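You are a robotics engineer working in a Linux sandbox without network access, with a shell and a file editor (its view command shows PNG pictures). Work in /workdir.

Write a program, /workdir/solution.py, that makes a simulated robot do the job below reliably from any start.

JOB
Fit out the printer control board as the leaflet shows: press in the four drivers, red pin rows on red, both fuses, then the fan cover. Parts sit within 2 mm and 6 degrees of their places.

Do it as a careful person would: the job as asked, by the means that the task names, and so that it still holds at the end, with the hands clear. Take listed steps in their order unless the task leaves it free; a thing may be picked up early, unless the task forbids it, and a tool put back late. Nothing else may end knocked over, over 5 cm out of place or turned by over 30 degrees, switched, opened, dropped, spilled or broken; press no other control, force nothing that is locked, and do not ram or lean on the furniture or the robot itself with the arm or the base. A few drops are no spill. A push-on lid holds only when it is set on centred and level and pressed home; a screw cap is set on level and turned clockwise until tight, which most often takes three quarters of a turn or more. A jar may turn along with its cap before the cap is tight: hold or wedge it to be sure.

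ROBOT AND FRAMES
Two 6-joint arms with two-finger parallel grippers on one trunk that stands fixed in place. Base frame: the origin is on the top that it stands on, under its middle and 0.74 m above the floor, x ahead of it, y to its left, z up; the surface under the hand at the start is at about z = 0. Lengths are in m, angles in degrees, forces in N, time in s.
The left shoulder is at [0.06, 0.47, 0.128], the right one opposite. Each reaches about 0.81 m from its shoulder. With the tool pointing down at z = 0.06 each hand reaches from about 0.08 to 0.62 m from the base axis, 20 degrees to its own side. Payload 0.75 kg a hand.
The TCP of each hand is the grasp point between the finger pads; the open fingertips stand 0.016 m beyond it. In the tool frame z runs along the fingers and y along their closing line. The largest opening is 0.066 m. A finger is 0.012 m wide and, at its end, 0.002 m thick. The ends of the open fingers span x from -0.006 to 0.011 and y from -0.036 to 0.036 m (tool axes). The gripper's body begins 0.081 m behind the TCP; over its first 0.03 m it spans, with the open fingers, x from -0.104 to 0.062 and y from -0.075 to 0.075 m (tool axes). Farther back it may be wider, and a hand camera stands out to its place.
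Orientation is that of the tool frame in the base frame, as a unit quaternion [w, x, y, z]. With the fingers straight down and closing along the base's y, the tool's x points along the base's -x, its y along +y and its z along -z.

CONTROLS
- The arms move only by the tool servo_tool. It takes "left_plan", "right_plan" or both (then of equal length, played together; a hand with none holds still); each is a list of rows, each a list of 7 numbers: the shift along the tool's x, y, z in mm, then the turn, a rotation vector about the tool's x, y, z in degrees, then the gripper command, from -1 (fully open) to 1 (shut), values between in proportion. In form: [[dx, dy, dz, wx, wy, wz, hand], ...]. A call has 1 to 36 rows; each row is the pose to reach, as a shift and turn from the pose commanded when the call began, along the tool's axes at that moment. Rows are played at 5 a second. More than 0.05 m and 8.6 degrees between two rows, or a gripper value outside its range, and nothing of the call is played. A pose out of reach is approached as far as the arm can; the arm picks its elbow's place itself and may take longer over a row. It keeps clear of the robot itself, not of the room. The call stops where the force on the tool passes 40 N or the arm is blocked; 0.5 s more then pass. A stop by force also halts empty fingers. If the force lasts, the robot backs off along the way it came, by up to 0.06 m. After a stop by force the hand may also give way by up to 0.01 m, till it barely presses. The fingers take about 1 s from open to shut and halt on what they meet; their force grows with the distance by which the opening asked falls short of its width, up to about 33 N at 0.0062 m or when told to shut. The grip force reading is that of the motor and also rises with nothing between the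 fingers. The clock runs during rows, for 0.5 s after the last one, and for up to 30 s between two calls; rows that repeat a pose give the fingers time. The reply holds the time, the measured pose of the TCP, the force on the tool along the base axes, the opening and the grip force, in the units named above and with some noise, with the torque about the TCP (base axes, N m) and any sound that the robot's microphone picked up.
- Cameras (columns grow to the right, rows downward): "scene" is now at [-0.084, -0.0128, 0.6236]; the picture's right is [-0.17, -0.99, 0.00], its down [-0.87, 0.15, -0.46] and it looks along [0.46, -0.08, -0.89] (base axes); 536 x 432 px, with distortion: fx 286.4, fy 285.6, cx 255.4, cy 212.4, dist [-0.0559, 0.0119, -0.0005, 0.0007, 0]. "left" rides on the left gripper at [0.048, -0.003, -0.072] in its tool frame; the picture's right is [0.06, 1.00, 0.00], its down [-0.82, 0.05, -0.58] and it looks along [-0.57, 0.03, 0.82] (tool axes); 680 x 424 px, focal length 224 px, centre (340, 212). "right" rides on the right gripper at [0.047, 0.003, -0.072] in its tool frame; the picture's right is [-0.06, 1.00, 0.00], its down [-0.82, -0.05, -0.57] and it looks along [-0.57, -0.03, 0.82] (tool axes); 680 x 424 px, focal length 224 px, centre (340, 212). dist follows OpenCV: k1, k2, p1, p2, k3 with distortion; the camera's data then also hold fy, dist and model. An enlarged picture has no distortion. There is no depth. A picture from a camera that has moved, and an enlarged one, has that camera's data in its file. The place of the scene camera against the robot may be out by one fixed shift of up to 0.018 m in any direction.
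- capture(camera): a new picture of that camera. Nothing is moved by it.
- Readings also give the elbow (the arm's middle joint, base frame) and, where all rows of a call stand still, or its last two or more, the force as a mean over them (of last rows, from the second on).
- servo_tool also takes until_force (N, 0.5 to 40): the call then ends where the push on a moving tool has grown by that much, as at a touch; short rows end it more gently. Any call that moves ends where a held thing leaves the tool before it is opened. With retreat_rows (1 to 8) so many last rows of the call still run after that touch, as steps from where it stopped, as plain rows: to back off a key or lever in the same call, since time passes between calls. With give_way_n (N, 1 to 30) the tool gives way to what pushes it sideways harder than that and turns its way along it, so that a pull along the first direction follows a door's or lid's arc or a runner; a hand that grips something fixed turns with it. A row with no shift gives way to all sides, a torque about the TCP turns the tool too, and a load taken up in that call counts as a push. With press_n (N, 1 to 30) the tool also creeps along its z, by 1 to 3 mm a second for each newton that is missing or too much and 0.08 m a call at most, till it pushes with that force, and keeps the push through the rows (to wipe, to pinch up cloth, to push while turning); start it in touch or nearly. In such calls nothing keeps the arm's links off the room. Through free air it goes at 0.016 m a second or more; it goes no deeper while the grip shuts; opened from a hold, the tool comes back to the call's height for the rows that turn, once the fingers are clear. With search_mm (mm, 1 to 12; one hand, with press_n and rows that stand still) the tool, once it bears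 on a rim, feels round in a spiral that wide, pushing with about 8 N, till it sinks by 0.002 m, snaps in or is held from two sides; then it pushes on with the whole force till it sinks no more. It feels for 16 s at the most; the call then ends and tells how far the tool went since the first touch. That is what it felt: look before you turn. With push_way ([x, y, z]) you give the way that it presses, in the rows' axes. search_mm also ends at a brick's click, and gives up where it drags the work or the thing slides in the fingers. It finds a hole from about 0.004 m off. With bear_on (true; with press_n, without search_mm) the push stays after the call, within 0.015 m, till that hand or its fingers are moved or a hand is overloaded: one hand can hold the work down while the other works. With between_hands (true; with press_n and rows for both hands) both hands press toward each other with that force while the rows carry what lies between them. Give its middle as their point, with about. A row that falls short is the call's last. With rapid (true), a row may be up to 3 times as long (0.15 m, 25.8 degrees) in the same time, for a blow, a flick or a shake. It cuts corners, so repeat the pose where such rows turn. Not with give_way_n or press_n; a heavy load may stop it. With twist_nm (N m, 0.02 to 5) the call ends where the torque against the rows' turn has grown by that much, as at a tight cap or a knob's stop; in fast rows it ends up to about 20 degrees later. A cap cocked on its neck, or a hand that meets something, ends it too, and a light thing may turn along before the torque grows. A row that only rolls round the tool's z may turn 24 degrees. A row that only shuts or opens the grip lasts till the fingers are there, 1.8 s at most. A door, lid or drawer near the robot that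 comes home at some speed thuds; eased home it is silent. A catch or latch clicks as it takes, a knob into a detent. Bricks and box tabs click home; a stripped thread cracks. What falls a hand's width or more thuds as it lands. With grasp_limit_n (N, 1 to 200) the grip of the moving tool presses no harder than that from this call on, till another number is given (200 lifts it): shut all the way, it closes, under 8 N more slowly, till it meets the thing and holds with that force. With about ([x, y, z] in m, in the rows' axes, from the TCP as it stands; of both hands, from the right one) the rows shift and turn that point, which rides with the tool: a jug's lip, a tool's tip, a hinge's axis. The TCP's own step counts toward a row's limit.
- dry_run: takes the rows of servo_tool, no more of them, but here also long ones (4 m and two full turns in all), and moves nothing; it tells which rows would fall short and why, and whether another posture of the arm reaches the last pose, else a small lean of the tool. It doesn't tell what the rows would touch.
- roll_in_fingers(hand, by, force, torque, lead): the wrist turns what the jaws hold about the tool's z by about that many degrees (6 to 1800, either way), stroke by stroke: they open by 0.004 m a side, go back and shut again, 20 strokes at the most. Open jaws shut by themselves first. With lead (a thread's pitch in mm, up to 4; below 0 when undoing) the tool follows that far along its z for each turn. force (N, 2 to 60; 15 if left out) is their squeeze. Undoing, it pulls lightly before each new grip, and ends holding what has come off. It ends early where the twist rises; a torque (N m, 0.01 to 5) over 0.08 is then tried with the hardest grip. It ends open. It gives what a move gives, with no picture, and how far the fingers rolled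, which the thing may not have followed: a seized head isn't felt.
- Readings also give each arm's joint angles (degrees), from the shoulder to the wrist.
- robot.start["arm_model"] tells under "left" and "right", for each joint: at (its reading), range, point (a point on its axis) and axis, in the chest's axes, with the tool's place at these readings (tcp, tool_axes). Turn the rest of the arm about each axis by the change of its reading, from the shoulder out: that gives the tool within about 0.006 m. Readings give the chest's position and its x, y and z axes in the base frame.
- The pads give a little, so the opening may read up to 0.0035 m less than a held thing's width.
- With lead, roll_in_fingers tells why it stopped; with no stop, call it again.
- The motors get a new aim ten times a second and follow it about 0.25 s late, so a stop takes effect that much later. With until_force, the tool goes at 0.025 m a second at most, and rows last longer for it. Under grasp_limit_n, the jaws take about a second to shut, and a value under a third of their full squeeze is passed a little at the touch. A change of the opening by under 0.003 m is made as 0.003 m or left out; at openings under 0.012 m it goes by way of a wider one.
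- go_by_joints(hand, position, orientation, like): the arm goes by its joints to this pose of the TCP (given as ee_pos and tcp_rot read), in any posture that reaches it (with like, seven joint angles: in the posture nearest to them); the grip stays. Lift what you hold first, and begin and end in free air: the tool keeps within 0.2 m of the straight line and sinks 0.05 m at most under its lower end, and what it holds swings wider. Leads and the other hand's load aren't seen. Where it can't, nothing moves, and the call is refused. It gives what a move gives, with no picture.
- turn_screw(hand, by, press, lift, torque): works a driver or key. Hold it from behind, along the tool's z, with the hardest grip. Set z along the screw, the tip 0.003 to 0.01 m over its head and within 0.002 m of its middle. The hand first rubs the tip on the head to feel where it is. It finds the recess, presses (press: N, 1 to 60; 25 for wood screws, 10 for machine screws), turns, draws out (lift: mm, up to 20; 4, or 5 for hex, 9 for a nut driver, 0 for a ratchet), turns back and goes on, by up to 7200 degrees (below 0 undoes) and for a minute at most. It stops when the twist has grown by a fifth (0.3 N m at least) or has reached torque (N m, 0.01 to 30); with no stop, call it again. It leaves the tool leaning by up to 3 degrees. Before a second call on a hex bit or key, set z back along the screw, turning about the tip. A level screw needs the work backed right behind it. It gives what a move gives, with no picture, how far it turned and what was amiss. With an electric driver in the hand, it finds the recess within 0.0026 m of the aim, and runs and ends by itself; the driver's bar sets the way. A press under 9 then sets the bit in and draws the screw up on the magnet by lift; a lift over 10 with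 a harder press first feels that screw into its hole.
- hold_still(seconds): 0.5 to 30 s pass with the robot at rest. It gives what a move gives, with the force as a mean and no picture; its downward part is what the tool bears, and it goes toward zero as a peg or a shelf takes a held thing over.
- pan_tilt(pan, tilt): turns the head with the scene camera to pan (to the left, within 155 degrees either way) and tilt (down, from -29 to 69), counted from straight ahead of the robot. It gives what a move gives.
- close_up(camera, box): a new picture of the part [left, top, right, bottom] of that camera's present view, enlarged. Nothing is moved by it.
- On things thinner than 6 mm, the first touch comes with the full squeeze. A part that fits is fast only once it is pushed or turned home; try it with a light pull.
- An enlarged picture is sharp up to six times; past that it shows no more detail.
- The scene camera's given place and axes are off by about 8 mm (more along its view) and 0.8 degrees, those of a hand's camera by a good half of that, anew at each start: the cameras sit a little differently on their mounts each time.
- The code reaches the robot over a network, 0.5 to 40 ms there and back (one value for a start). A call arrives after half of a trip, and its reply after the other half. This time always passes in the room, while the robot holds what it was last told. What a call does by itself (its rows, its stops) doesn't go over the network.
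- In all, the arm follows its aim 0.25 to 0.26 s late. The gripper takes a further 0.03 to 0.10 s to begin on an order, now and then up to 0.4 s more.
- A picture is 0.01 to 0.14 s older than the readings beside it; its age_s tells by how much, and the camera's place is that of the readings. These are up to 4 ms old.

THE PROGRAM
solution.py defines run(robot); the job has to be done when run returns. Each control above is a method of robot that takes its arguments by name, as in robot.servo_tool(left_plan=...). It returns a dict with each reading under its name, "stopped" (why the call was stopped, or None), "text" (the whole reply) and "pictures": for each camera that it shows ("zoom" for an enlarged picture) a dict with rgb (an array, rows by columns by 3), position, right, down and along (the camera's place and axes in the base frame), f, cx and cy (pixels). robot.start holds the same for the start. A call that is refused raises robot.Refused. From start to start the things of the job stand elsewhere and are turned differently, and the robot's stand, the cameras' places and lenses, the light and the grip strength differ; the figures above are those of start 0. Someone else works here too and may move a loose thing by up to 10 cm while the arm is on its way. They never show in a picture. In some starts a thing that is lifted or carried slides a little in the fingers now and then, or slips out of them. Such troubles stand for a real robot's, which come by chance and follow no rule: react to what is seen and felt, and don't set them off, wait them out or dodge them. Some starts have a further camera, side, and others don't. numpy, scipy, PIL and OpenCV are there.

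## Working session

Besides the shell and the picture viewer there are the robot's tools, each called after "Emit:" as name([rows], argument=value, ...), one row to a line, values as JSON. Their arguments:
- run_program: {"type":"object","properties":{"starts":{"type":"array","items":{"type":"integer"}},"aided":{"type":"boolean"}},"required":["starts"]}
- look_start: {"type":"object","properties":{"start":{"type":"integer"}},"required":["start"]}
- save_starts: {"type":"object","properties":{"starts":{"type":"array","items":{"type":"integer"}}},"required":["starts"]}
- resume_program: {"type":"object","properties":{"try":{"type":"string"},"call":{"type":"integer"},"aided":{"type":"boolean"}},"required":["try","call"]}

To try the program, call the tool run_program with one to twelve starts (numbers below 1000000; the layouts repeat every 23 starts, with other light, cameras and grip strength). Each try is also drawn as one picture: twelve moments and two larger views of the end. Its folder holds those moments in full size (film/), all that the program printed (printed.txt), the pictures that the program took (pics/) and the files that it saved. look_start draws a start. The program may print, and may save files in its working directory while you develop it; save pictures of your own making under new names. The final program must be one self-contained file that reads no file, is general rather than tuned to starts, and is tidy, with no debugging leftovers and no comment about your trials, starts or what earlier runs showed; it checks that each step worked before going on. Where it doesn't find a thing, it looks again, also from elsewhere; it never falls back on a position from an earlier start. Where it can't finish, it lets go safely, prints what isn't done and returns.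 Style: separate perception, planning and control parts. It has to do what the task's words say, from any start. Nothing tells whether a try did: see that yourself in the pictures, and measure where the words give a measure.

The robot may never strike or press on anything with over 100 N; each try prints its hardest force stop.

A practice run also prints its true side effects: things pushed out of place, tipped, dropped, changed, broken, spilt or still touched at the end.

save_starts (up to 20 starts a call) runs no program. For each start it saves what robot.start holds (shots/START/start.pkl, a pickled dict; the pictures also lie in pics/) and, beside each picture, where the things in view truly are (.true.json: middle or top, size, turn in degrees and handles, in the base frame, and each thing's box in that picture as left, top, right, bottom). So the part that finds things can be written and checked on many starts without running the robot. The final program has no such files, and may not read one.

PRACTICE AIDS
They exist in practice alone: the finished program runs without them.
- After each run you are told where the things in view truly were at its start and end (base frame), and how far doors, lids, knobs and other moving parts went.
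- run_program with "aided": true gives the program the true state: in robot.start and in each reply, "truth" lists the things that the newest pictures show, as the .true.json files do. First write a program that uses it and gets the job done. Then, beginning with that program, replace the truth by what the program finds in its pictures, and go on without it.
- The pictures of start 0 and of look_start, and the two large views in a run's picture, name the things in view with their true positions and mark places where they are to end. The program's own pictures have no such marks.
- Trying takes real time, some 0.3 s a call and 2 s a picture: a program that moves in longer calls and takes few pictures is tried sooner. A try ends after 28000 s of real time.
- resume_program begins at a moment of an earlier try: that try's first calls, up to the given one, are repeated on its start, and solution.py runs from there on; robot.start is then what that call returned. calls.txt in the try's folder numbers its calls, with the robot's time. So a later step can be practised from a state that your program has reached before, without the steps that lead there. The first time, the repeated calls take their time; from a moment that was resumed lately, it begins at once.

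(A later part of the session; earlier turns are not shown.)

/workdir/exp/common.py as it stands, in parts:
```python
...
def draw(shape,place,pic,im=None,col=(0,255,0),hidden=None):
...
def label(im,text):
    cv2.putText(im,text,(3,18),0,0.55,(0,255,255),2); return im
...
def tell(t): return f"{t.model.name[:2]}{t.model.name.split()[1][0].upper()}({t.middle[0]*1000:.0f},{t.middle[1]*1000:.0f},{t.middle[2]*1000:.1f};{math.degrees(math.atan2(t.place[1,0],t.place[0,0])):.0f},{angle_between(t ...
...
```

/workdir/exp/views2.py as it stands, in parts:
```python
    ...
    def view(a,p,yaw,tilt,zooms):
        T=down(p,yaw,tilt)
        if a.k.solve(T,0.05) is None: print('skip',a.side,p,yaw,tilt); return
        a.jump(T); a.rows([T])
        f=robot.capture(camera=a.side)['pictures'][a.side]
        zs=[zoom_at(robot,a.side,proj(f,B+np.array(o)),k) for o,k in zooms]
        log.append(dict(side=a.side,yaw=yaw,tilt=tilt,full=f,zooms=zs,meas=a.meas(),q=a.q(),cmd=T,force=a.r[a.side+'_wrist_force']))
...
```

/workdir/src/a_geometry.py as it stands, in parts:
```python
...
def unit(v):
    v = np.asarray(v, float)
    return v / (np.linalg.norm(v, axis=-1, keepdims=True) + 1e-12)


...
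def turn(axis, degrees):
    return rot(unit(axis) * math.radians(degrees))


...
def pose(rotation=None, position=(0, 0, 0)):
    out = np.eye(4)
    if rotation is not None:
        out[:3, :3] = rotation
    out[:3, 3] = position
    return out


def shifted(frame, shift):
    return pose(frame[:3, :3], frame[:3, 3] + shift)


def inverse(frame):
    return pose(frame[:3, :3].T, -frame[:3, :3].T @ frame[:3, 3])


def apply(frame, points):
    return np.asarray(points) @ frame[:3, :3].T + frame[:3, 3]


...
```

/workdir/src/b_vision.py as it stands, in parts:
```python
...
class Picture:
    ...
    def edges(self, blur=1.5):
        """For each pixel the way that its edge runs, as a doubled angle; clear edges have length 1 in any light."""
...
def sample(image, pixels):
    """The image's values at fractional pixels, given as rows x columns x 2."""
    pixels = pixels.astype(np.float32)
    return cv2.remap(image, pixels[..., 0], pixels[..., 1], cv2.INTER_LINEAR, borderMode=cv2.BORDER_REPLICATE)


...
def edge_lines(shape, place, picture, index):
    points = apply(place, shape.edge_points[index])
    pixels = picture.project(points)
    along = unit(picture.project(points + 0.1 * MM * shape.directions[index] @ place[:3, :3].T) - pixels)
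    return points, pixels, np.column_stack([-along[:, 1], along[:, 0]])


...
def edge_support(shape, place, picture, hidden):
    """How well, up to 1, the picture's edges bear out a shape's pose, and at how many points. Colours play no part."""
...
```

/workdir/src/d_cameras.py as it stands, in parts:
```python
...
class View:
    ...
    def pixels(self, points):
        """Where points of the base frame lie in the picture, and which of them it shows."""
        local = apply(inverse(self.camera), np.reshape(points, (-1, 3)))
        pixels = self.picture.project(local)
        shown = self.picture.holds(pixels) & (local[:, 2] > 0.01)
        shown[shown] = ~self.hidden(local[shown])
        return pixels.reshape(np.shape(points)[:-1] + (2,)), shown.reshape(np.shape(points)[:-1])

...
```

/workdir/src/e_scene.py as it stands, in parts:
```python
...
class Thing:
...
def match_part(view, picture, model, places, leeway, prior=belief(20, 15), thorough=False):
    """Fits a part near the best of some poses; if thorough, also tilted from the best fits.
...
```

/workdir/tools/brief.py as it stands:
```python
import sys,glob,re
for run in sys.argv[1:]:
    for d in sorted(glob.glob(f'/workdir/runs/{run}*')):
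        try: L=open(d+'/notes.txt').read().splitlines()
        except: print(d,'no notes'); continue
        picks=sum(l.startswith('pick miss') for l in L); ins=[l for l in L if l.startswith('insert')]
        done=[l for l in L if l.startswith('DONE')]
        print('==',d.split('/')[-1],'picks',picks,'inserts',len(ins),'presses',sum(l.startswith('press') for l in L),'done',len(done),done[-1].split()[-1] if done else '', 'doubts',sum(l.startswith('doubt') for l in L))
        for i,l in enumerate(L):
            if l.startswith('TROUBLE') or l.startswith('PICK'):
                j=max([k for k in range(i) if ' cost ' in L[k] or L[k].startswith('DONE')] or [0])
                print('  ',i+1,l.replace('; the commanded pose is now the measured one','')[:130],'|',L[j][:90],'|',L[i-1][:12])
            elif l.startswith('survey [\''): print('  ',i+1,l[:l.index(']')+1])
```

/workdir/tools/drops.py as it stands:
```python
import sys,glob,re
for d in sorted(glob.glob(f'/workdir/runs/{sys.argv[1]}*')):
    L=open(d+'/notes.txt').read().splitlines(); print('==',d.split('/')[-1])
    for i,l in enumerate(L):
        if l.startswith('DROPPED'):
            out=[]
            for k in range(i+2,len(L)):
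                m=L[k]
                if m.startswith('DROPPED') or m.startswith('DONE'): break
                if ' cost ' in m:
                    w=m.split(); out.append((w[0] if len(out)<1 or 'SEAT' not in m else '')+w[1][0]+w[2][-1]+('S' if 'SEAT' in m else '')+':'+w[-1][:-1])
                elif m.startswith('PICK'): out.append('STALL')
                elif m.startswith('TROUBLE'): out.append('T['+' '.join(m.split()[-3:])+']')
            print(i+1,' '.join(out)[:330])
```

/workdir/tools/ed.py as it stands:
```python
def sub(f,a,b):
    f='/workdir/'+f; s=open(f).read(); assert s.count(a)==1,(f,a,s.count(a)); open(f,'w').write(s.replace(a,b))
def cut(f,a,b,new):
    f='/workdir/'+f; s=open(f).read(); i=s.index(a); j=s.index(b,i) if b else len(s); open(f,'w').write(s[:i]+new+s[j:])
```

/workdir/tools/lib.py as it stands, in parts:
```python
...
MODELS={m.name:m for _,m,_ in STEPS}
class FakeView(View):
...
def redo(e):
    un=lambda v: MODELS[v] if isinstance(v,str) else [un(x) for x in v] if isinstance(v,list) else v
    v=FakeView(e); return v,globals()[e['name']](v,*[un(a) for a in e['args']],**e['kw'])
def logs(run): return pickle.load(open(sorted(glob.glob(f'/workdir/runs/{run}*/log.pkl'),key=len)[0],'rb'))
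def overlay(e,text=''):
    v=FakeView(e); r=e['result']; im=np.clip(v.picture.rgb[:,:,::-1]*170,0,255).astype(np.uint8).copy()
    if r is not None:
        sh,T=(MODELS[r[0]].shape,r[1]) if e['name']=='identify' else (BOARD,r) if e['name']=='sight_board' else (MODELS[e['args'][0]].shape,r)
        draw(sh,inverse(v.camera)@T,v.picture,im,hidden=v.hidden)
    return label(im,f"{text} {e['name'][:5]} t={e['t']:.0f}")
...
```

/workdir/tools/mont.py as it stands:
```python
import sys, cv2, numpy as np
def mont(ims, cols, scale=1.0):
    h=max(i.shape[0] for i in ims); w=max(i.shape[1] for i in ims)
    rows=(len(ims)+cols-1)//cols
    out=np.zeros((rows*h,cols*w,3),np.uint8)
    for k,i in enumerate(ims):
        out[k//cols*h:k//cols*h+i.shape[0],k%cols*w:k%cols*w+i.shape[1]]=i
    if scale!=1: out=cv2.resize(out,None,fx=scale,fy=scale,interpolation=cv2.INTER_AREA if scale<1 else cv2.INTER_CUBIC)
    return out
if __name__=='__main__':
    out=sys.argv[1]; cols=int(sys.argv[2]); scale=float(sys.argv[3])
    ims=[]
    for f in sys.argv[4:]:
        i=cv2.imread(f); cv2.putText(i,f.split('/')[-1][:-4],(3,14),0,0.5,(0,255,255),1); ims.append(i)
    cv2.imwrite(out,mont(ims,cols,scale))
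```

```bash
cd /workdir && python3 tools/drops.py 041; python3 tools/brief.py 041 | grep -v "not in the fingers\|PICK" | cut -c1-220 | head -30; grep -n "purple\|puD" runs/041_start11/notes.txt | cut -c1-150 | tail -22
```

```text
== 041_start11
16 whD(322,42,27.2;-1,103)r0:2.4 l0S:1.1
34 whD(415,83,7.5;177,105)l0:2.4 l0S:1.1
129 puD(429,23,9.9;164,105)l1:6.5 puD(249,221,9.9;-180,105)l1:4.4 l0S:1.1
154 puD(354,-89,7.5;140,105)r0:3.6 puD(238,-353,7.5;-140,105)r0:2.4 r0S:1.1
205 grD(318,-11,23.4;-0,49)l0:6.9 l0S:1.1 l0S:1.1
225 grD(299,-79,8.6;18,82)r0:2.6 r0S:1.1
242 grD(180,11,7.5;29,105)r0:2.4 r0S:1.1
277 reF(405,65,2.2;-118,87)l1:4.2 l1S:2.9
294 faC(124,17,24.0;29,90)r1:1.0 reF(182,81,3.5;6,95)l1:4.1 l1S:3.7
318 T[cannot be reached] T[cannot be reached] T[cannot be reached] T[cannot be reached] reF(494,-22,2.2;44,87)r1:4.7 r1S:2.9
364 blF(280,22,16.0;147,88)r1:7.8 blF(287,16,14.1;-179,87)l1:6.8 STALL blF(286,15,13.6;-147,86)l1:7.4 STALL blF(286,15,14.7;-139,86)r1:7.1 STALL blF(286,14,14.2;-130,87)l1:7.5 STALL blF(286,16,12.6;-128,87)r1:8.4 STALL blF(286,16,12.1;-120,87)l1:8.8 STALL blF(287,16,12.1;49,95)r1:9.8 STALL blF(286,16,12.3;83,94)l1:9.9 STALL blF(286,
== 041_start9
24 whD(109,-152,7.5;22,105)r0:3.5 whD(380,-318,7.5;160,105)r0:2.4 r0S:1.1
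49 whD(283,-25,8.5;178,81)r0:3.1 r0S:1.1
123 T[was not found] puD(325,-127,23.3;1,179)r0:6.7 T[where it was] puD(325,-126,22.8;-179,178)r0:6.7 T[where it was] puD(325,-127,23.0;-179,179)r0:6.7 T[where it was] puD(325,-127,23.1;1,179)r0:6.7 T[where it was] puD(325,-127,23.1;1,179)r0:6.7 T[where it was] puD(325,-127,23.1;1,179)r0:6.7 T[where it was] puD(325,-127,23.0;1,178)r
== 041_start11 picks 35 inserts 5 presses 6 done 5 2627.4 doubts 8
   71 TROUBLE 653.4 the left arm stopped: stopped in row 1 (left hand): the held thing left the tool | whD(439,40,7.5;-105,105) left grip0 tilt 11->11 to whD(150,210,7.5;100,105) cost 3.57 | down [-1.32 
   321 TROUBLE 2294.3 the red fuse cannot be reached | reF(185,79,2.2;-171,87) left grip1 tilt -31->56 to SEAT cost 3.79 | survey [] bl
   323 TROUBLE 2338.7 the red fuse cannot be reached | reF(185,79,2.2;-171,87) left grip1 tilt -31->56 to SEAT cost 3.79 | survey [] bl
   325 TROUBLE 2384.2 the red fuse cannot be reached | reF(185,79,2.2;-171,87) left grip1 tilt -31->56 to SEAT cost 3.79 | survey [] bl
   327 TROUBLE 2428.8 the red fuse cannot be reached | reF(185,79,2.2;-171,87) left grip1 tilt -31->56 to SEAT cost 3.79 | survey [] bl
== 041_start9 picks 12 inserts 2 presses 2 done 2 1043.6 doubts 55
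   80 TROUBLE 869.9 the white driver is not where it was | whD(293,-197,18.3;-179,105) right grip1 tilt 22->19 to whD(380,-320,9.9;-40,105) cost 7.78 | whD(293,-197
   160 survey ['purple driver']
   161 TROUBLE 1430.6 the purple driver was not found | puD(381,-322,11.0;-0,0) right grip0 tilt 12->12 to SEAT cost 1.11 | survey ['pur
   166 TROUBLE 1561.6 the purple driver is not where it was | puD(325,-127,23.3;1,179) right grip0 tilt -41->35 to puD(380,-320,7.5;0,105) cost 6.77 | puD(325,-127
   171 TROUBLE 1696.8 the purple driver is not where it was | puD(325,-126,22.8;-179,178) right grip0 tilt -34->39 to puD(380,-320,7.5;0,105) cost 6.77 | puD(325,-126
   176 TROUBLE 1845.2 the purple driver is not where it was | puD(325,-127,23.0;-179,179) right grip0 tilt -41->35 to puD(380,-320,7.5;180,105) cost 6.7 | puD(325,-127
   181 TROUBLE 1984.3 the purple driver is not where it was | puD(325,-127,23.1;1,179) right grip0 tilt -31->43 to puD(380,-320,7.5;180,105) cost 6.77 | puD(325,-127
   186 TROUBLE 2126.6 the purple driver is not where it was | puD(325,-127,23.1;1,179) right grip0 tilt -41->35 to puD(380,-320,7.5;0,105) cost 6.77 | puD(325,-127
   191 TROUBLE 2278.1 the purple driver is not where it was | puD(325,-127,23.1;1,179) right grip0 tilt -41->35 to puD(380,-320,7.5;0,105) cost 6.77 | puD(325,-127
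   196 TROUBLE 2427.4 the purple driver is not where it was | puD(325,-127,23.0;1,178) right grip0 tilt -30->43 to puD(380,-320,7.5;180,105) cost 6.77 | puD(325,-127
   201 TROUBLE 2572.7 the purple driver is not where it was | puD(325,-126,23.2;1,179) right grip0 tilt -41->35 to puD(380,-320,7.5;0,105) cost 6.77 | puD(325,-126
   206 TROUBLE 2711.0 the purple driver is not where it was | puD(325,-127,22.9;-179,178) right grip0 tilt -34->39 to puD(380,-320,7.5;0,105) cost 6.77 | puD(325,-127
1:survey [] blF(202,-54,2.2;-56,87) whD(439,40,7.5;-105,105) faC(124,17,24.0;-163,90) reF(418,-215,2.2;164,87) grD(309,-159,7.5;-104,105) puD(177,-123
19:survey [] reF(418,-215,2.2;-16,87) grD(309,-159,7.5;-104,105) puD(177,-123,7.5;165,105) blF(202,-56,3.1;132,93) whD(439,40,7.5;-105,105) faC(124,17
36:survey [] blF(202,-54,2.2;-55,87) whD(415,83,7.5;177,105) whD(439,40,7.5;-105,105) faC(124,17,24.0;28,90) reF(418,-215,2.2;164,87) grD(309,-159,7.5
72:survey [] blF(202,-54,2.2;-56,87) whD(219,249,11.0;-89,180) faC(124,17,24.0;33,90) reF(418,-215,2.2;-16,87) grD(309,-159,7.5;-104,105) puD(177,-123
107:puD(177,-123,7.5;165,105) right grip0 tilt 13->13 to puD(240,-350,7.5;-140,105) cost 3.61
115:puD(239,-350,16.4;-140,105) right grip0 tilt -37->54 to puD(280,-380,12.3;-160,14) cost 2.42
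123:puD(278,-382,11.0;-159,0) right grip0 tilt 8->8 to SEAT cost 1.12
129:DROPPED purple driver [-3.36  0.42 -0.  ]
130:TROUBLE 1000.5 the purple driver is not in the fingers
131:survey [] reF(418,-215,2.2;164,87) grD(309,-159,7.5;-104,105) blF(202,-56,3.1;126,93) puD(429,23,9.9;164,105) faC(124,17,24.0;27,90)
132:puD(429,23,9.9;164,105) left grip1 tilt -5->-5 to puD(250,220,9.9;180,105) cost 6.51
140:puD(249,221,9.9;-180,105) left grip1 tilt 57->-50 to puD(250,220,12.3;0,14) cost 4.41
148:puD(251,220,11.0;0,0) left grip0 tilt 12->12 to SEAT cost 1.11
154:DROPPED purple driver [-44.81 -22.9   -0.  ]
155:TROUBLE 1164.6 the purple driver is not in the fingers
156:survey [] blF(202,-54,2.2;-55,87) puD(354,-89,7.5;140,105) faC(124,17,24.0;19,90) reF(418,-215,2.2;-16,87) grD(309,-159,7.5;-104,105)
157:puD(354,-89,7.5;140,105) right grip0 tilt 13->13 to puD(240,-350,7.5;-140,105) cost 3.61
165:puD(238,-353,7.5;-140,105) right grip0 tilt -37->54 to puD(280,-380,12.3;-160,14) cost 2.42
173:puD(278,-380,11.0;-159,0) right grip0 tilt 8->8 to SEAT cost 1.12
```

```bash
cd /workdir && sed -n 173,228p runs/041_start11/notes.txt | cut -c1-200 | grep -v "^board\|^again"
```

```text
puD(278,-380,11.0;-159,0) right grip0 tilt 8->8 to SEAT cost 1.12
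cover 87.76 89.05
take 0.945 504 [-0.15 -0.44 -1.4 ] [-0.07 -0.04  0.12]
pick miss [-3.44 -1.48 -0.21] opening 0.013
held 0.013 0.972 [-0.01 -0.    0.07] [-0.08  0.14  0.31]
held 0.013 0.888 [ 0.51 -0.14  2.02] [ 0.02 -0.19 -0.28]
held 0.013 0.835 [ 0.    0.05 -0.03] [ 0.02 -0.1  -0.17]
insert [0. 0. 0.] 0.238 [-0.45 -0.87  1.55] None
stands [-0.38  0.29  1.94] [0.42 0.11 0.68]
press [324.78   5.21  36.09] [-0.1  -0.93 -1.03 -1.05] 16 True 0.0 [ 0.11  0.28 -1.05]
left 0.003
stands [-0.27 -0.    1.34] [ 0.18 -0.19  0.39]
DONE driver Z 1386.0
grD(309,-159,7.5;-104,105) right grip0 tilt -37->54 to grD(280,-380,12.3;-160,14) cost 2.42
cover 60.551 84.894
take 0.923 413 [-0.37 -0.06 -1.09] [0.14 0.05 0.01]
pick miss [-1.71  0.06 -1.83] opening 0.013
held 0.013 0.992 [ 0.16 -0.11  0.23] [ 0.   -0.27  0.08]
held 0.013 0.8 [0.04 0.01 0.05] [ 0.03  0.05 -0.07]
down [-3.03 -2.32 -2.6 ]
grD(277,-382,11.0;-159,0) right grip0 tilt 8->8 to SEAT cost 1.11
cover 87.76 88.147
take 0.661 410 [-0.22  0.17 -1.23] [ 0.24  0.14 -0.09]
pick miss [-3.61 -4.43 -1.  ] opening 0.013
held 0.013 0.971 [-0.03 -0.27 -0.04] [ 0.04 -0.1  -0.16]
DROPPED green driver [-0.07 12.02 -0.  ]
TROUBLE 1480.4 the green driver is not in the fingers
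doubt [306.37  21.55  12.  ]
survey [] reF(418,-215,2.2;-16,87) blF(202,-56,3.1;-48,93) faC(124,17,24.0;28,90) grD(318,-11,23.4;-0,49)
grD(318,-11,23.4;-0,49) left grip0 tilt 21->-14 to grD(250,220,12.3;-20,14) cost 6.98
cover 72.081 78.354
take 0.412 117 [-0.29 -0.11  0.  ] [-0.03  0.   -0.13]
pick miss [ 6.39 -1.57  0.48] opening 0.013
held 0.013 0.631 [-2.86  0.17  5.89] [ 0.01 -0.38  0.1 ]
held 0.013 0.67 [-0.    0.1   0.03] [ 0.03 -0.26 -0.1 ]
down [ 0.49 -0.89  1.05]
grD(250,219,11.0;-20,0) left grip0 tilt 12->12 to SEAT cost 1.11
grD(263,212,11.0;-10,0) left grip0 tilt 12->12 to SEAT cost 1.11
cover 84.838 89.768
take 0.802 460 [-0.6  -0.18 -0.72] [ 0.07 -0.04 -0.13]
pick miss [ 1.45 -1.01 -0.55] opening 0.013
held 0.013 0.879 [0.09 0.29 0.08] [-0.    0.11  0.15]
DROPPED green driver [-17.3   25.36  -0.  ]
TROUBLE 1623.4 the green driver is not in the fingers
survey [] blF(202,-54,2.2;-55,87) grD(299,-79,8.6;18,82) faC(124,17,24.0;40,90) reF(418,-215,2.2;164,87)
grD(299,-79,8.6;18,82) right grip0 tilt 42->-26 to grD(280,-380,12.3;160,14) cost 2.66
```

```bash
cd /workdir && sed -n 64,71p runs/041_start11/notes.txt | cut -c1-200; sed -n 112,116p runs/041_start11/notes.txt | cut -c1-200; sed -n 318,322p runs/041_start11/notes.txt | cut -c1-200;  sed -n 76,84p runs/041_start9/notes.txt | cut -c1-200
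```

```text
again 0.734 0.138
cover 57.046 58.659
take 0.93 589 [ 0.08 -0.1  -1.06] [ 0.1  -0.06 -0.04]
pick miss [-0.64  0.21 -0.46] opening 0.017
held 0.017 0.961 [0.06 0.21 0.05] [ 0.17 -0.06 -0.44]
held 0.017 0.931 [ 0.16 -0.   -0.02] [ 0.1   0.14 -0.07]
down [-1.32  1.3  -0.9 ]
TROUBLE 653.4 the left arm stopped: stopped in row 1 (left hand): the held thing left the tool; the commanded pose is now the measured one
held 0.013 0.973 [ 0.35 -0.34 -0.07] [-0.08 -0.1   0.79]
held 0.013 0.978 [ 0.13  0.02 -0.11] [-0.02 -0.03  0.13]
down [-0.87  0.29  8.93]
puD(239,-350,16.4;-140,105) right grip0 tilt -37->54 to puD(280,-380,12.3;-160,14) cost 2.42
again 8.919 4.73
DROPPED red fuse [ 61.75 -89.07  -0.  ]
TROUBLE 2251.0 the red fuse is not in the fingers
survey [] blF(202,-54,2.2;-56,87) reF(494,-22,2.2;-136,87) faC(277,-385,24.0;-128,90)
TROUBLE 2294.3 the red fuse cannot be reached
survey [] blF(202,-56,3.1;-52,93) faC(276,-384,24.0;58,90) reF(495,-22,2.2;44,87)
board 0.8 624 [-0.9  -0.36 -0.16] [ 0.15 -0.31 -0.02]
stands [-0.32 -0.09  1.3 ] [-0.69 -0.27 -2.21]
DONE driver X 836.5
whD(293,-197,18.3;-179,105) right grip1 tilt 22->19 to whD(380,-320,9.9;-40,105) cost 7.78
TROUBLE 869.9 the white driver is not where it was
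doubt [ 306.37 -127.22   12.  ]
survey [] faC(173,49,24.0;79,90) puD(207,-151,7.5;-139,105) grD(305,-395,7.5;-124,105) reF(168,-75,2.2;-148,87) blF(326,44,2.2;176,87) whD(293,-194,24.6;-45,104)
whD(293,-194,24.6;-45,104) right grip0 tilt -33->58 to whD(380,-320,12.3;0,14) cost 2.48
again 9.182 1.975
```

```bash
cd /workdir && python3 - <<'EOF'
exec(open('/workdir/tools/lib.py').read())
ims=[]
L=logs('041_start11')
idx=[i for i,e in enumerate(L) if e['name']=='track' and e['t']>2750 and e['args'][0]=='blue fuse']
for i in idx[1::6][:3]: ims.append(overlay(L[i],str(i)))
L=logs('041_start9')
idx=[i for i,e in enumerate(L) if e['name']=='track' and e['t']>1500 and e['args'][0]=='purple driver' and e['args'][2]>0.01]
for i in idx[:2]: ims.append(overlay(L[i],str(i)))
idx=[i for i,e in enumerate(L) if e['name']=='identify' and e['t']>1430 and e['result'] is not None and e['result'][0]=='purple driver']
ims.append(overlay(L[idx[0]],str(idx[0])))
cv2.imwrite('v/a.png',mont(ims,3,0.75))
EOF
grep "STALL" runs/041_start11/notes.txt | cut -c1-70 | head -12; grep -h "pick miss" runs/03[4-9]*/notes.txt runs/04*/notes.txt | awk '{print $NF}' | sort | uniq -c
```

```text
PICK STALLED [ 2.82 -2.96 -3.53] 11.739 0.0
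PICK STALLED [ 1.51 -1.19 -4.93] 21.835 0.0
PICK STALLED [ 0.45  2.64 -6.27] 29.04 0.0
PICK STALLED [-0.87 -2.18 -8.58] 25.445 0.0
PICK STALLED [-2.47  3.7  -7.4 ] 22.837 0.0
PICK STALLED [-3.71 -2.59 -4.51] 16.414 0.0
PICK STALLED [-5.88  3.86 -8.02] 16.592 0.0
PICK STALLED [ 2.02 -3.88 -4.9 ] 17.896 0.0
PICK STALLED [-4.3  -1.51 -5.04] 17.412 0.0
PICK STALLED [-2.65  5.66 -2.74] 15.953 0.217
PICK STALLED [-0.5   2.12 -7.49] 35.108 0.0
PICK STALLED [ 0.02 -1.78 -6.65] 30.162 0.0
      7 0.0
      2 0.008
      1 0.009
    222 0.013
      3 0.016
     15 0.017
     69 0.018
      8 0.019
      1 0.02
      1 0.036
     19 0.039
```

View /workdir/v/a.png

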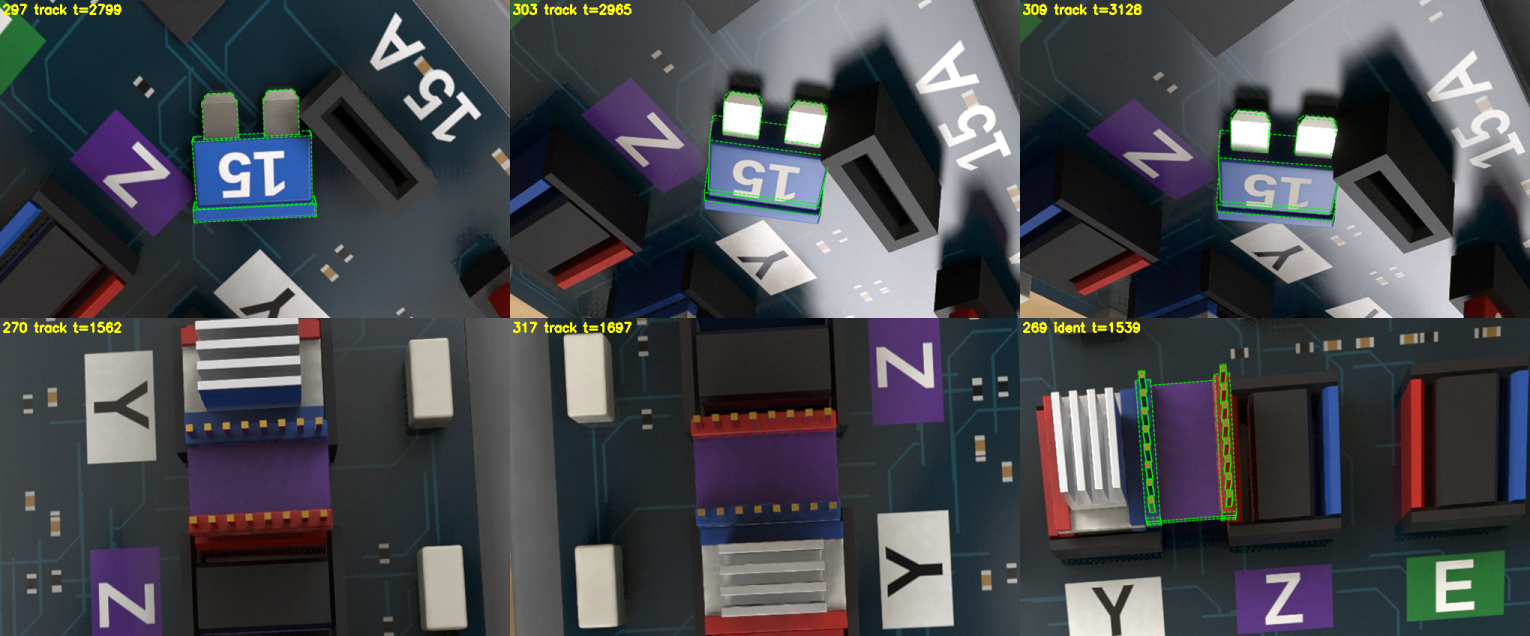

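```bash
cd /workdir && sed -n '/^def visible_edges/,/^def scan/p' src/b_vision.py
```

```text
def visible_edges(shape, place, picture, hidden=None):
    index = np.arange(len(shape.edge_points))
    points, pixels, normals = edge_lines(shape, place, picture, index)
    keep = picture.holds(pixels, 5) & (points[:, 2] > 0.01)
    if hidden is not None:
        keep[keep] = ~hidden(points[keep])
    index, points, pixels, normals = index[keep], points[keep], pixels[keep], normals[keep]
    side = normals * (0.06 * MM * picture.f / points[:, 2:])
    depth_a, block_a, face_a = shape.cast(place, picture.rays(pixels - side))
    depth_b, block_b, face_b = shape.cast(place, picture.rays(pixels + side))
    before, after = shape.kinds[block_a], shape.kinds[block_b]
    in_front = np.abs(np.minimum(depth_a, depth_b) - points[:, 2]) < 0.5 * MM
    own = (block_a == shape.owners[index]) | (block_b == shape.owners[index])
    stepped = np.maximum(depth_a, depth_b) > points[:, 2] + 2 * MM
    keep = in_front & own & ((before != after) | (face_a != face_b) | stepped)
    return Edges(picture, index[keep], before[keep], after[keep])


def find_edges(shape, place, edges, reach, sharp):
    """Looks across each edge for the step between its two materials or, if sharp, for the steepest change.

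    Returns for each edge point where the step lies, the normal and a weight from 0 to 1.
    """
    picture = edges.picture
    points, pixels, normals = edge_lines(shape, place, picture, edges.index)
    stride = np.maximum(reach * picture.f / points[:, 2] / 8, 0.5)
    steps = np.arange(-11, 12)
    track = pixels[:, None] + normals[:, None] * (stride[:, None] * steps)[..., None]
    sides = np.zeros((2,) + track.shape[:2], np.float32)
    for material in set(shape.materials):
        kind = MATERIAL_INDEX[material]
        for values, kinds in zip(sides, (edges.before, edges.after)):
            if np.any(kinds == kind):
                values[kinds == kind] = sample(picture.likeness(material), track[kinds == kind])
    plain = [(kinds < 0) | (kinds == MATERIAL_INDEX["dark"]) for kinds in (edges.before, edges.after)]
    for this, other in ((0, 1), (1, 0)):
        rows = plain[this] & ~plain[other]
        sides[this][rows] = 1 - sides[other][rows]
    contrast = sides[0] - sides[1]
    response = np.clip(sum(contrast[:, 3 - k:20 - k] - contrast[:, 3 + k:20 + k] for k in (1, 2, 3)) / 5, 0, 1)
    if sharp:
        colours = np.sqrt(np.maximum(sample(picture.rgb, track), 0) + 0.02)
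        change = np.linalg.norm(colours[:, 4:21] - colours[:, 2:19], axis=2)
        fitting = np.where((edges.before == edges.after)[:, None], 0.5 * sides[0][:, 3:20], 0.15 + response)
        response = change / (change.max(1, keepdims=True) + 0.06) * np.minimum(fitting, 1)
    best = (response * (1 - 0.5 * (steps[3:20] / 8) ** 2)).argmax(1).clip(1, 15)
    rows = np.arange(len(best))
    left, top, right = (response[rows, best + k] for k in (-1, 0, 1))
    fraction = np.clip((right - left) / (2 * np.maximum(2 * top - left - right, 1e-3)), -0.5, 0.5)
    return pixels + normals * ((best - 8 + fraction) * stride)[:, None], normals, top


@dataclass
class Fit:
    """A shape's pose in the camera's frame, the share of its edges that were found there and their count."""
    place: np.ndarray
    quality: float = 0.0
    count: int = 0
    information: np.ndarray = None


def belief(millimetres, degrees, axes=np.eye(3)):
    """The information matrix of a pose that may be off by so much along and about each of three axes."""
    spreads = np.concatenate([np.multiply(millimetres, [MM] * 3), np.radians(np.multiply(degrees, [1] * 3))])
    both = np.kron(np.eye(2), axes)
    return both @ np.diag(spreads ** -2) @ both.T


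def fit_shape(shape, place, pictures, reaches, hidden=None, prior=belief(20, 15)):
    """Moves a shape from a guessed place until its edges lie on those in pictures of one camera pose.

    reaches are the search distances (mm) of the rounds; prior is the belief in the guess.
    """
    guess, result = place, Fit(place)
    for reach in np.array(reaches) * MM:
        views = [visible_edges(shape, place, picture, hidden) for picture in pictures]
        views = [edges for edges in views if len(edges.index) >= 6]
        if not views:
            return Fit(place)
        found = [find_edges(shape, place, edges, reach, reach <= 0.6 * MM) for edges in views]
        local = np.vstack([shape.edge_points[edges.index] for edges in views])
        targets = np.vstack([edges.picture.rays(f[0])[:, :2] for edges, f in zip(views, found)])
        normals, weights = np.vstack([f[1] for f in found]), np.concatenate([f[2] for f in found])
        pixel = np.concatenate([np.full(len(edges.index), 1 / edges.picture.f) for edges in views])
        for scale in (0.6, 0.35, 0.2, 0.2):
            points = apply(place, local)
            pivot = apply(place, shape.middle)
            flat = points[:, :2] / points[:, 2:]
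            misses = np.sum((targets - flat) * normals, 1) * points[:, 2]
            spread = np.maximum(scale * reach, 0.6 * pixel * points[:, 2])
            gradient = np.column_stack([normals, -np.sum(flat * normals, 1)])
            jacobian = np.hstack([gradient, np.cross(points - pivot, gradient)])
            strength = weights / (1 + (misses / spread) ** 2) ** 2 / (3 * spread) ** 2
            information = jacobian.T @ (jacobian * strength[:, None])
            strayed = np.concatenate([pivot - apply(guess, shape.middle), rotvec(place[:3, :3] @ guess[:3, :3].T)])
            step = np.linalg.solve(information + prior, jacobian.T @ (strength * misses) - prior @ strayed)
            rotation = rot(step[3:])
            place = pose(rotation, pivot + step[:3] - rotation @ pivot) @ place
        outline = np.concatenate([edges.before != edges.after for edges in views])
        agreed = np.minimum(weights * 2, 1) * (np.abs(misses) < 2 * spread)
        result = Fit(place, float(agreed[outline].mean()) if outline.any() else 0.0, int(agreed.sum()), information)
    return result


def edge_support(shape, place, picture, hidden):
    """How well, up to 1, the picture's edges bear out a shape's pose, and at how many points. Colours play no part."""
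    index = visible_edges(shape, place, picture, hidden).index
    if len(index) < 30:
        return 0.0, 0
    _, pixels, normals = edge_lines(shape, place, picture, index)
    ways = np.column_stack([normals[:, 0] ** 2 - normals[:, 1] ** 2, 2 * normals[:, 0] * normals[:, 1]])
    return float(np.sum(sample(picture.edges(), pixels[None])[0] * ways, 1).mean()), len(index)


def scan(shape, places, picture, cell, leeway, unseen=False):
```

```bash
cd /workdir && python3 - <<'EOF'
exec(open('/workdir/tools/lib.py').read())
L=logs('041_start9'); ims=[]
for i in (270,317):
    e=L[i]; v=FakeView(e); m=MODELS[e['args'][0]]; guess=e['args'][1]
    middle = apply(guess, m.shape.middle)
    places = [pose(turn(Z, angle), middle) @ shifted(guess, -middle) for angle in (0, -10, 10, -20, 20)]
    a,s,p=match_part(v,v.picture,m,places,e['args'][2],e['args'][3])
    print(i,a,s,tell(Thing(m,guess)),tell(Thing(m,p)),edge_support(m.shape,inverse(v.camera)@guess,v.picture,v.hidden))
    ims.append(draw(m.shape,inverse(v.camera)@guess,v.picture,hidden=v.hidden)); ims.append(draw(m.shape,inverse(v.camera)@p,v.picture,hidden=v.hidden))
cv2.imwrite('v/a.png',mont(ims,2,0.9))
EOF
```

```text
270 160.21429999206097 0.452889480089628 puD(325,-127,23.3;1,179) puD(325,-126,23.3;1,177) (0.48719217269878456, 546)
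317 127.5077856065791 0.37405529001342797 puD(325,-126,22.8;-179,178) puD(325,-128,23.0;-179,176) (-0.12893341552708543, 533)
```

View /workdir/v/a.png

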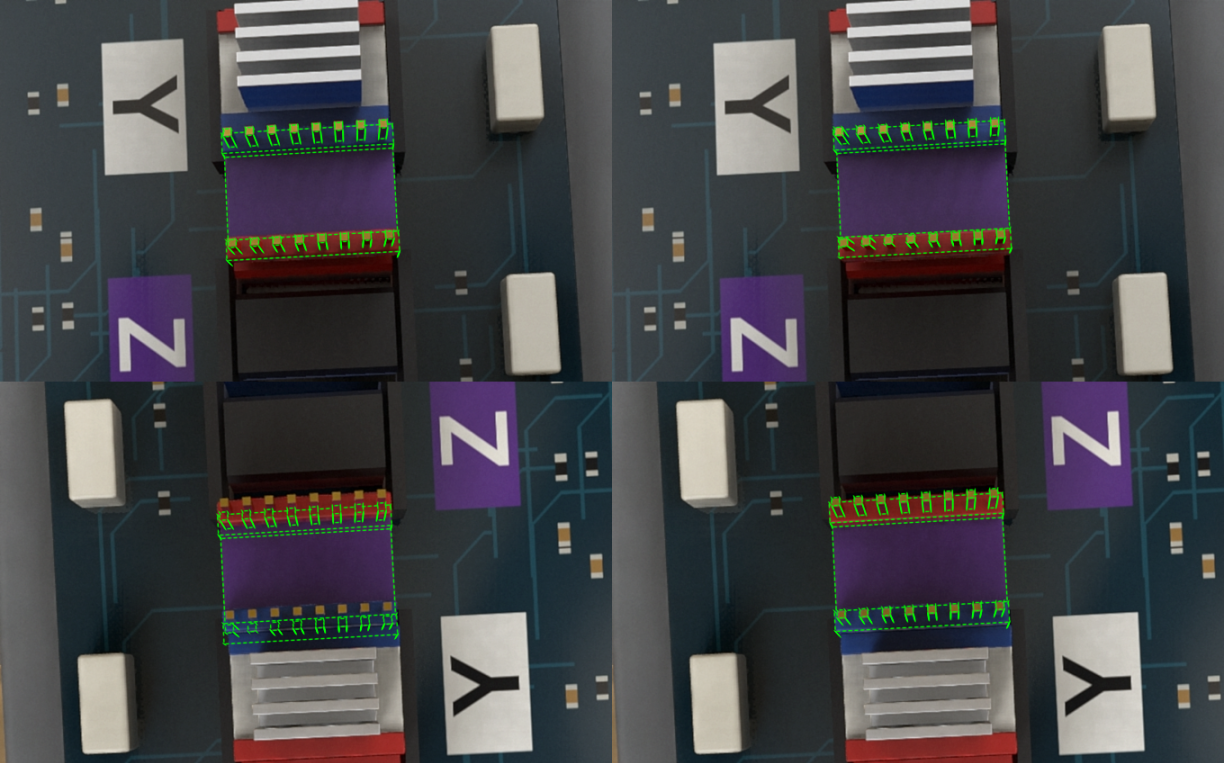

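```bash
cd /workdir && sed -n '/^def edge_lines/,/^def visible_edges/p' src/b_vision.py; cat dev/ident.py | head -30
```

```text
def edge_lines(shape, place, picture, index):
    points = apply(place, shape.edge_points[index])
    pixels = picture.project(points)
    along = unit(picture.project(points + 0.1 * MM * shape.directions[index] @ place[:3, :3].T) - pixels)
    return points, pixels, np.column_stack([-along[:, 1], along[:, 0]])


def visible_edges(shape, place, picture, hidden=None):
exec(open('/workdir/tools/lib.py').read())
DEBUG.append(''); ims=[]
_mp=match_part
def match_part(view,picture,*a,**k):
    r=_mp(view,picture,*a,**k)
    if r[2] is not None:
        im=draw(a[0].shape,inverse(view.camera)@r[2],picture,hidden=view.hidden); ims.append(label(im,f'{r[0]:.0f} {r[1]:.2f} '+tell(Thing(a[0],r[2]))))
    return r
for run,idx in (('039_start1',(67,92)),('036_start2',(67,92,166))):
    L=logs(run)
    for i in idx:
        e=L[i]; del DEBUG[1:]; t=time.time(); v,r=redo(e); print(i,round(e['t']),e['args'][0]*1000,DEBUG,r and tell(r),round(time.time()-t,1))
cv2.imwrite('v/a.png',mont(ims[:12],3,0.6))
```

```bash
cd /workdir && cat > /tmp/e4.py <<'EOF'
exec(open('/workdir/tools/ed.py').read())
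sub('src/b_vision.py','''    _, pixels, normals = edge_lines(shape, place, picture, index)
    ways = np.column_stack([normals[:, 0] ** 2 - normals[:, 1] ** 2, 2 * normals[:, 0] * normals[:, 1]])
    return float(np.sum(sample(picture.edges(), pixels[None])[0] * ways, 1).mean()), len(index)
''','''    points, pixels, normals = edge_lines(shape, place, picture, index)
    ways = np.column_stack([normals[:, 0] ** 2 - normals[:, 1] ** 2, 2 * normals[:, 0] * normals[:, 1]])
    across = 1 - np.sum(unit(points) * (shape.directions[index] @ place[:3, :3].T), 1) ** 2      # 0 if seen end-on
    return float(np.average(np.sum(sample(picture.edges(), pixels[None])[0] * ways, 1), weights=across)), across.sum()
''')
EOF
python3 /tmp/e4.py
cat > dev/supp.py <<'EOF'
exec(open('/workdir/tools/lib.py').read())
_mp=match_part; R=[]
def match_part(view,picture,*a,**k):
    r=_mp(view,picture,*a,**k); R.append((a[0].name,r)); return r
pos=[];neg=[]
for run in sys.argv[1:]:
    L=logs(run); k=0
    for i,e in enumerate(L):
        if e['name']=='sight_board': continue
        if e['result'] is None and e['name']=='identify':
            k+=1
            if k%6: continue
        del R[:]; v,r=redo(e); old=e['result']
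        for name,(a,s,p) in R:
            if p is None or a<35: continue
            true=old is not None and (e['name']=='track' or old[0]==name)
            (pos if true else neg).append((round(s,2),round(a),name[:2]+name.split()[1][0],e['name'][0],i))
    print(run,'true lowest',sorted(pos)[:8],len(pos)); print('  rejected highest',sorted(neg)[::-1][:22],len(neg)); pos=[];neg=[]
EOF
(python3 dev/supp.py 041_start9 039_start2 > /tmp/r1.txt 2>&1 &  python3 dev/supp.py 041_start11 039_start7 > /tmp/r2.txt 2>&1; wait); cat /tmp/r1.txt /tmp/r2.txt | tr -d "' "
```

```text
041_start9truelowest[(0.53,144,whd,i,39),(0.68,183,grd,i,32),(0.68,183,grd,i,242),(0.68,184,grd,i,320),(0.68,185,grd,i,53),(0.68,187,grd,i,367),(0.68,187,grd,i,414),(0.68,187,grd,i,506)]92
rejectedhighest[(0.82,143,pud,i,431),(0.77,173,pud,t,410),(0.75,179,pud,t,549),(0.71,128,pud,t,317),(0.69,155,pud,t,457),(0.69,146,pud,t,641),(0.68,162,pud,t,503),(0.68,160,pud,t,596),(0.68,160,pud,t,270),(0.66,122,pud,t,364),(0.34,62,pud,i,293),(0.32,149,ref,i,233),(0.3,109,whd,i,75),(0.3,46,pud,i,525),(0.24,55,whd,i,87),(0.23,48,whd,i,81),(0.11,93,grd,i,26)]17
039_start2truelowest[(0.65,228,whd,i,23),(0.68,153,whd,i,26),(0.69,167,pud,i,21),(0.75,80,ref,t,46),(0.75,154,pud,t,36),(0.77,218,grd,i,25),(0.78,1878,fac,i,17),(0.79,142,ref,t,45)]37
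rejectedhighest[(0.42,41,blf,i,26),(0.06,138,whd,i,22)]2
041_start11truelowest[(0.53,76,pud,i,96),(0.56,57,blf,i,293),(0.57,149,grd,i,150),(0.61,190,whd,i,53),(0.63,48,blf,t,300),(0.65,58,blf,t,301),(0.66,203,pud,t,114),(0.67,39,blf,t,332)]156
rejectedhighest[(0.59,38,ref,i,227),(0.38,36,ref,i,53),(0.37,138,whd,i,44),(0.32,41,whd,t,43),(0.28,82,whd,t,42),(0.12,150,grd,i,72),(0.08,143,grd,i,107),(0.05,143,grd,i,125)]8
039_start7truelowest[(0.5,162,blf,i,37),(0.69,194,pud,i,39),(0.7,80,ref,t,64),(0.7,185,whd,i,48),(0.71,150,blf,i,31),(0.71,178,grd,i,38),(0.71,187,whd,i,27),(0.71,331,grd,i,21)]47
rejectedhighest[(0.71,85,whd,i,21),(0.53,45,blf,i,30),(0.52,41,blf,i,27),(0.26,104,whd,i,37)]4
```

```bash
cd /workdir && python3 - <<'EOF'
exec(open('/workdir/tools/lib.py').read())
ims=[]; _mp=match_part
def match_part(view,picture,*a,**k):
    r=_mp(view,picture,*a,**k)
    if r[2] is not None and r[1]>0.45:
        im=draw(a[0].shape,inverse(view.camera)@r[2],picture,hidden=view.hidden); ims.append(label(im,f'{run} {i} {r[0]:.0f} {r[1]:.2f} '+tell(Thing(a[0],r[2]))))
    return r
for run,idx in (('039_start7',(27,30,37)),('041_start11',(227,96,293,150)),('041_start9',(39,))):
    L=logs(run)
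    for i in idx: redo(L[i])
cv2.imwrite('v/a.png',mont(ims[:9],3,0.7))
EOF
```

```text
(no output)
```

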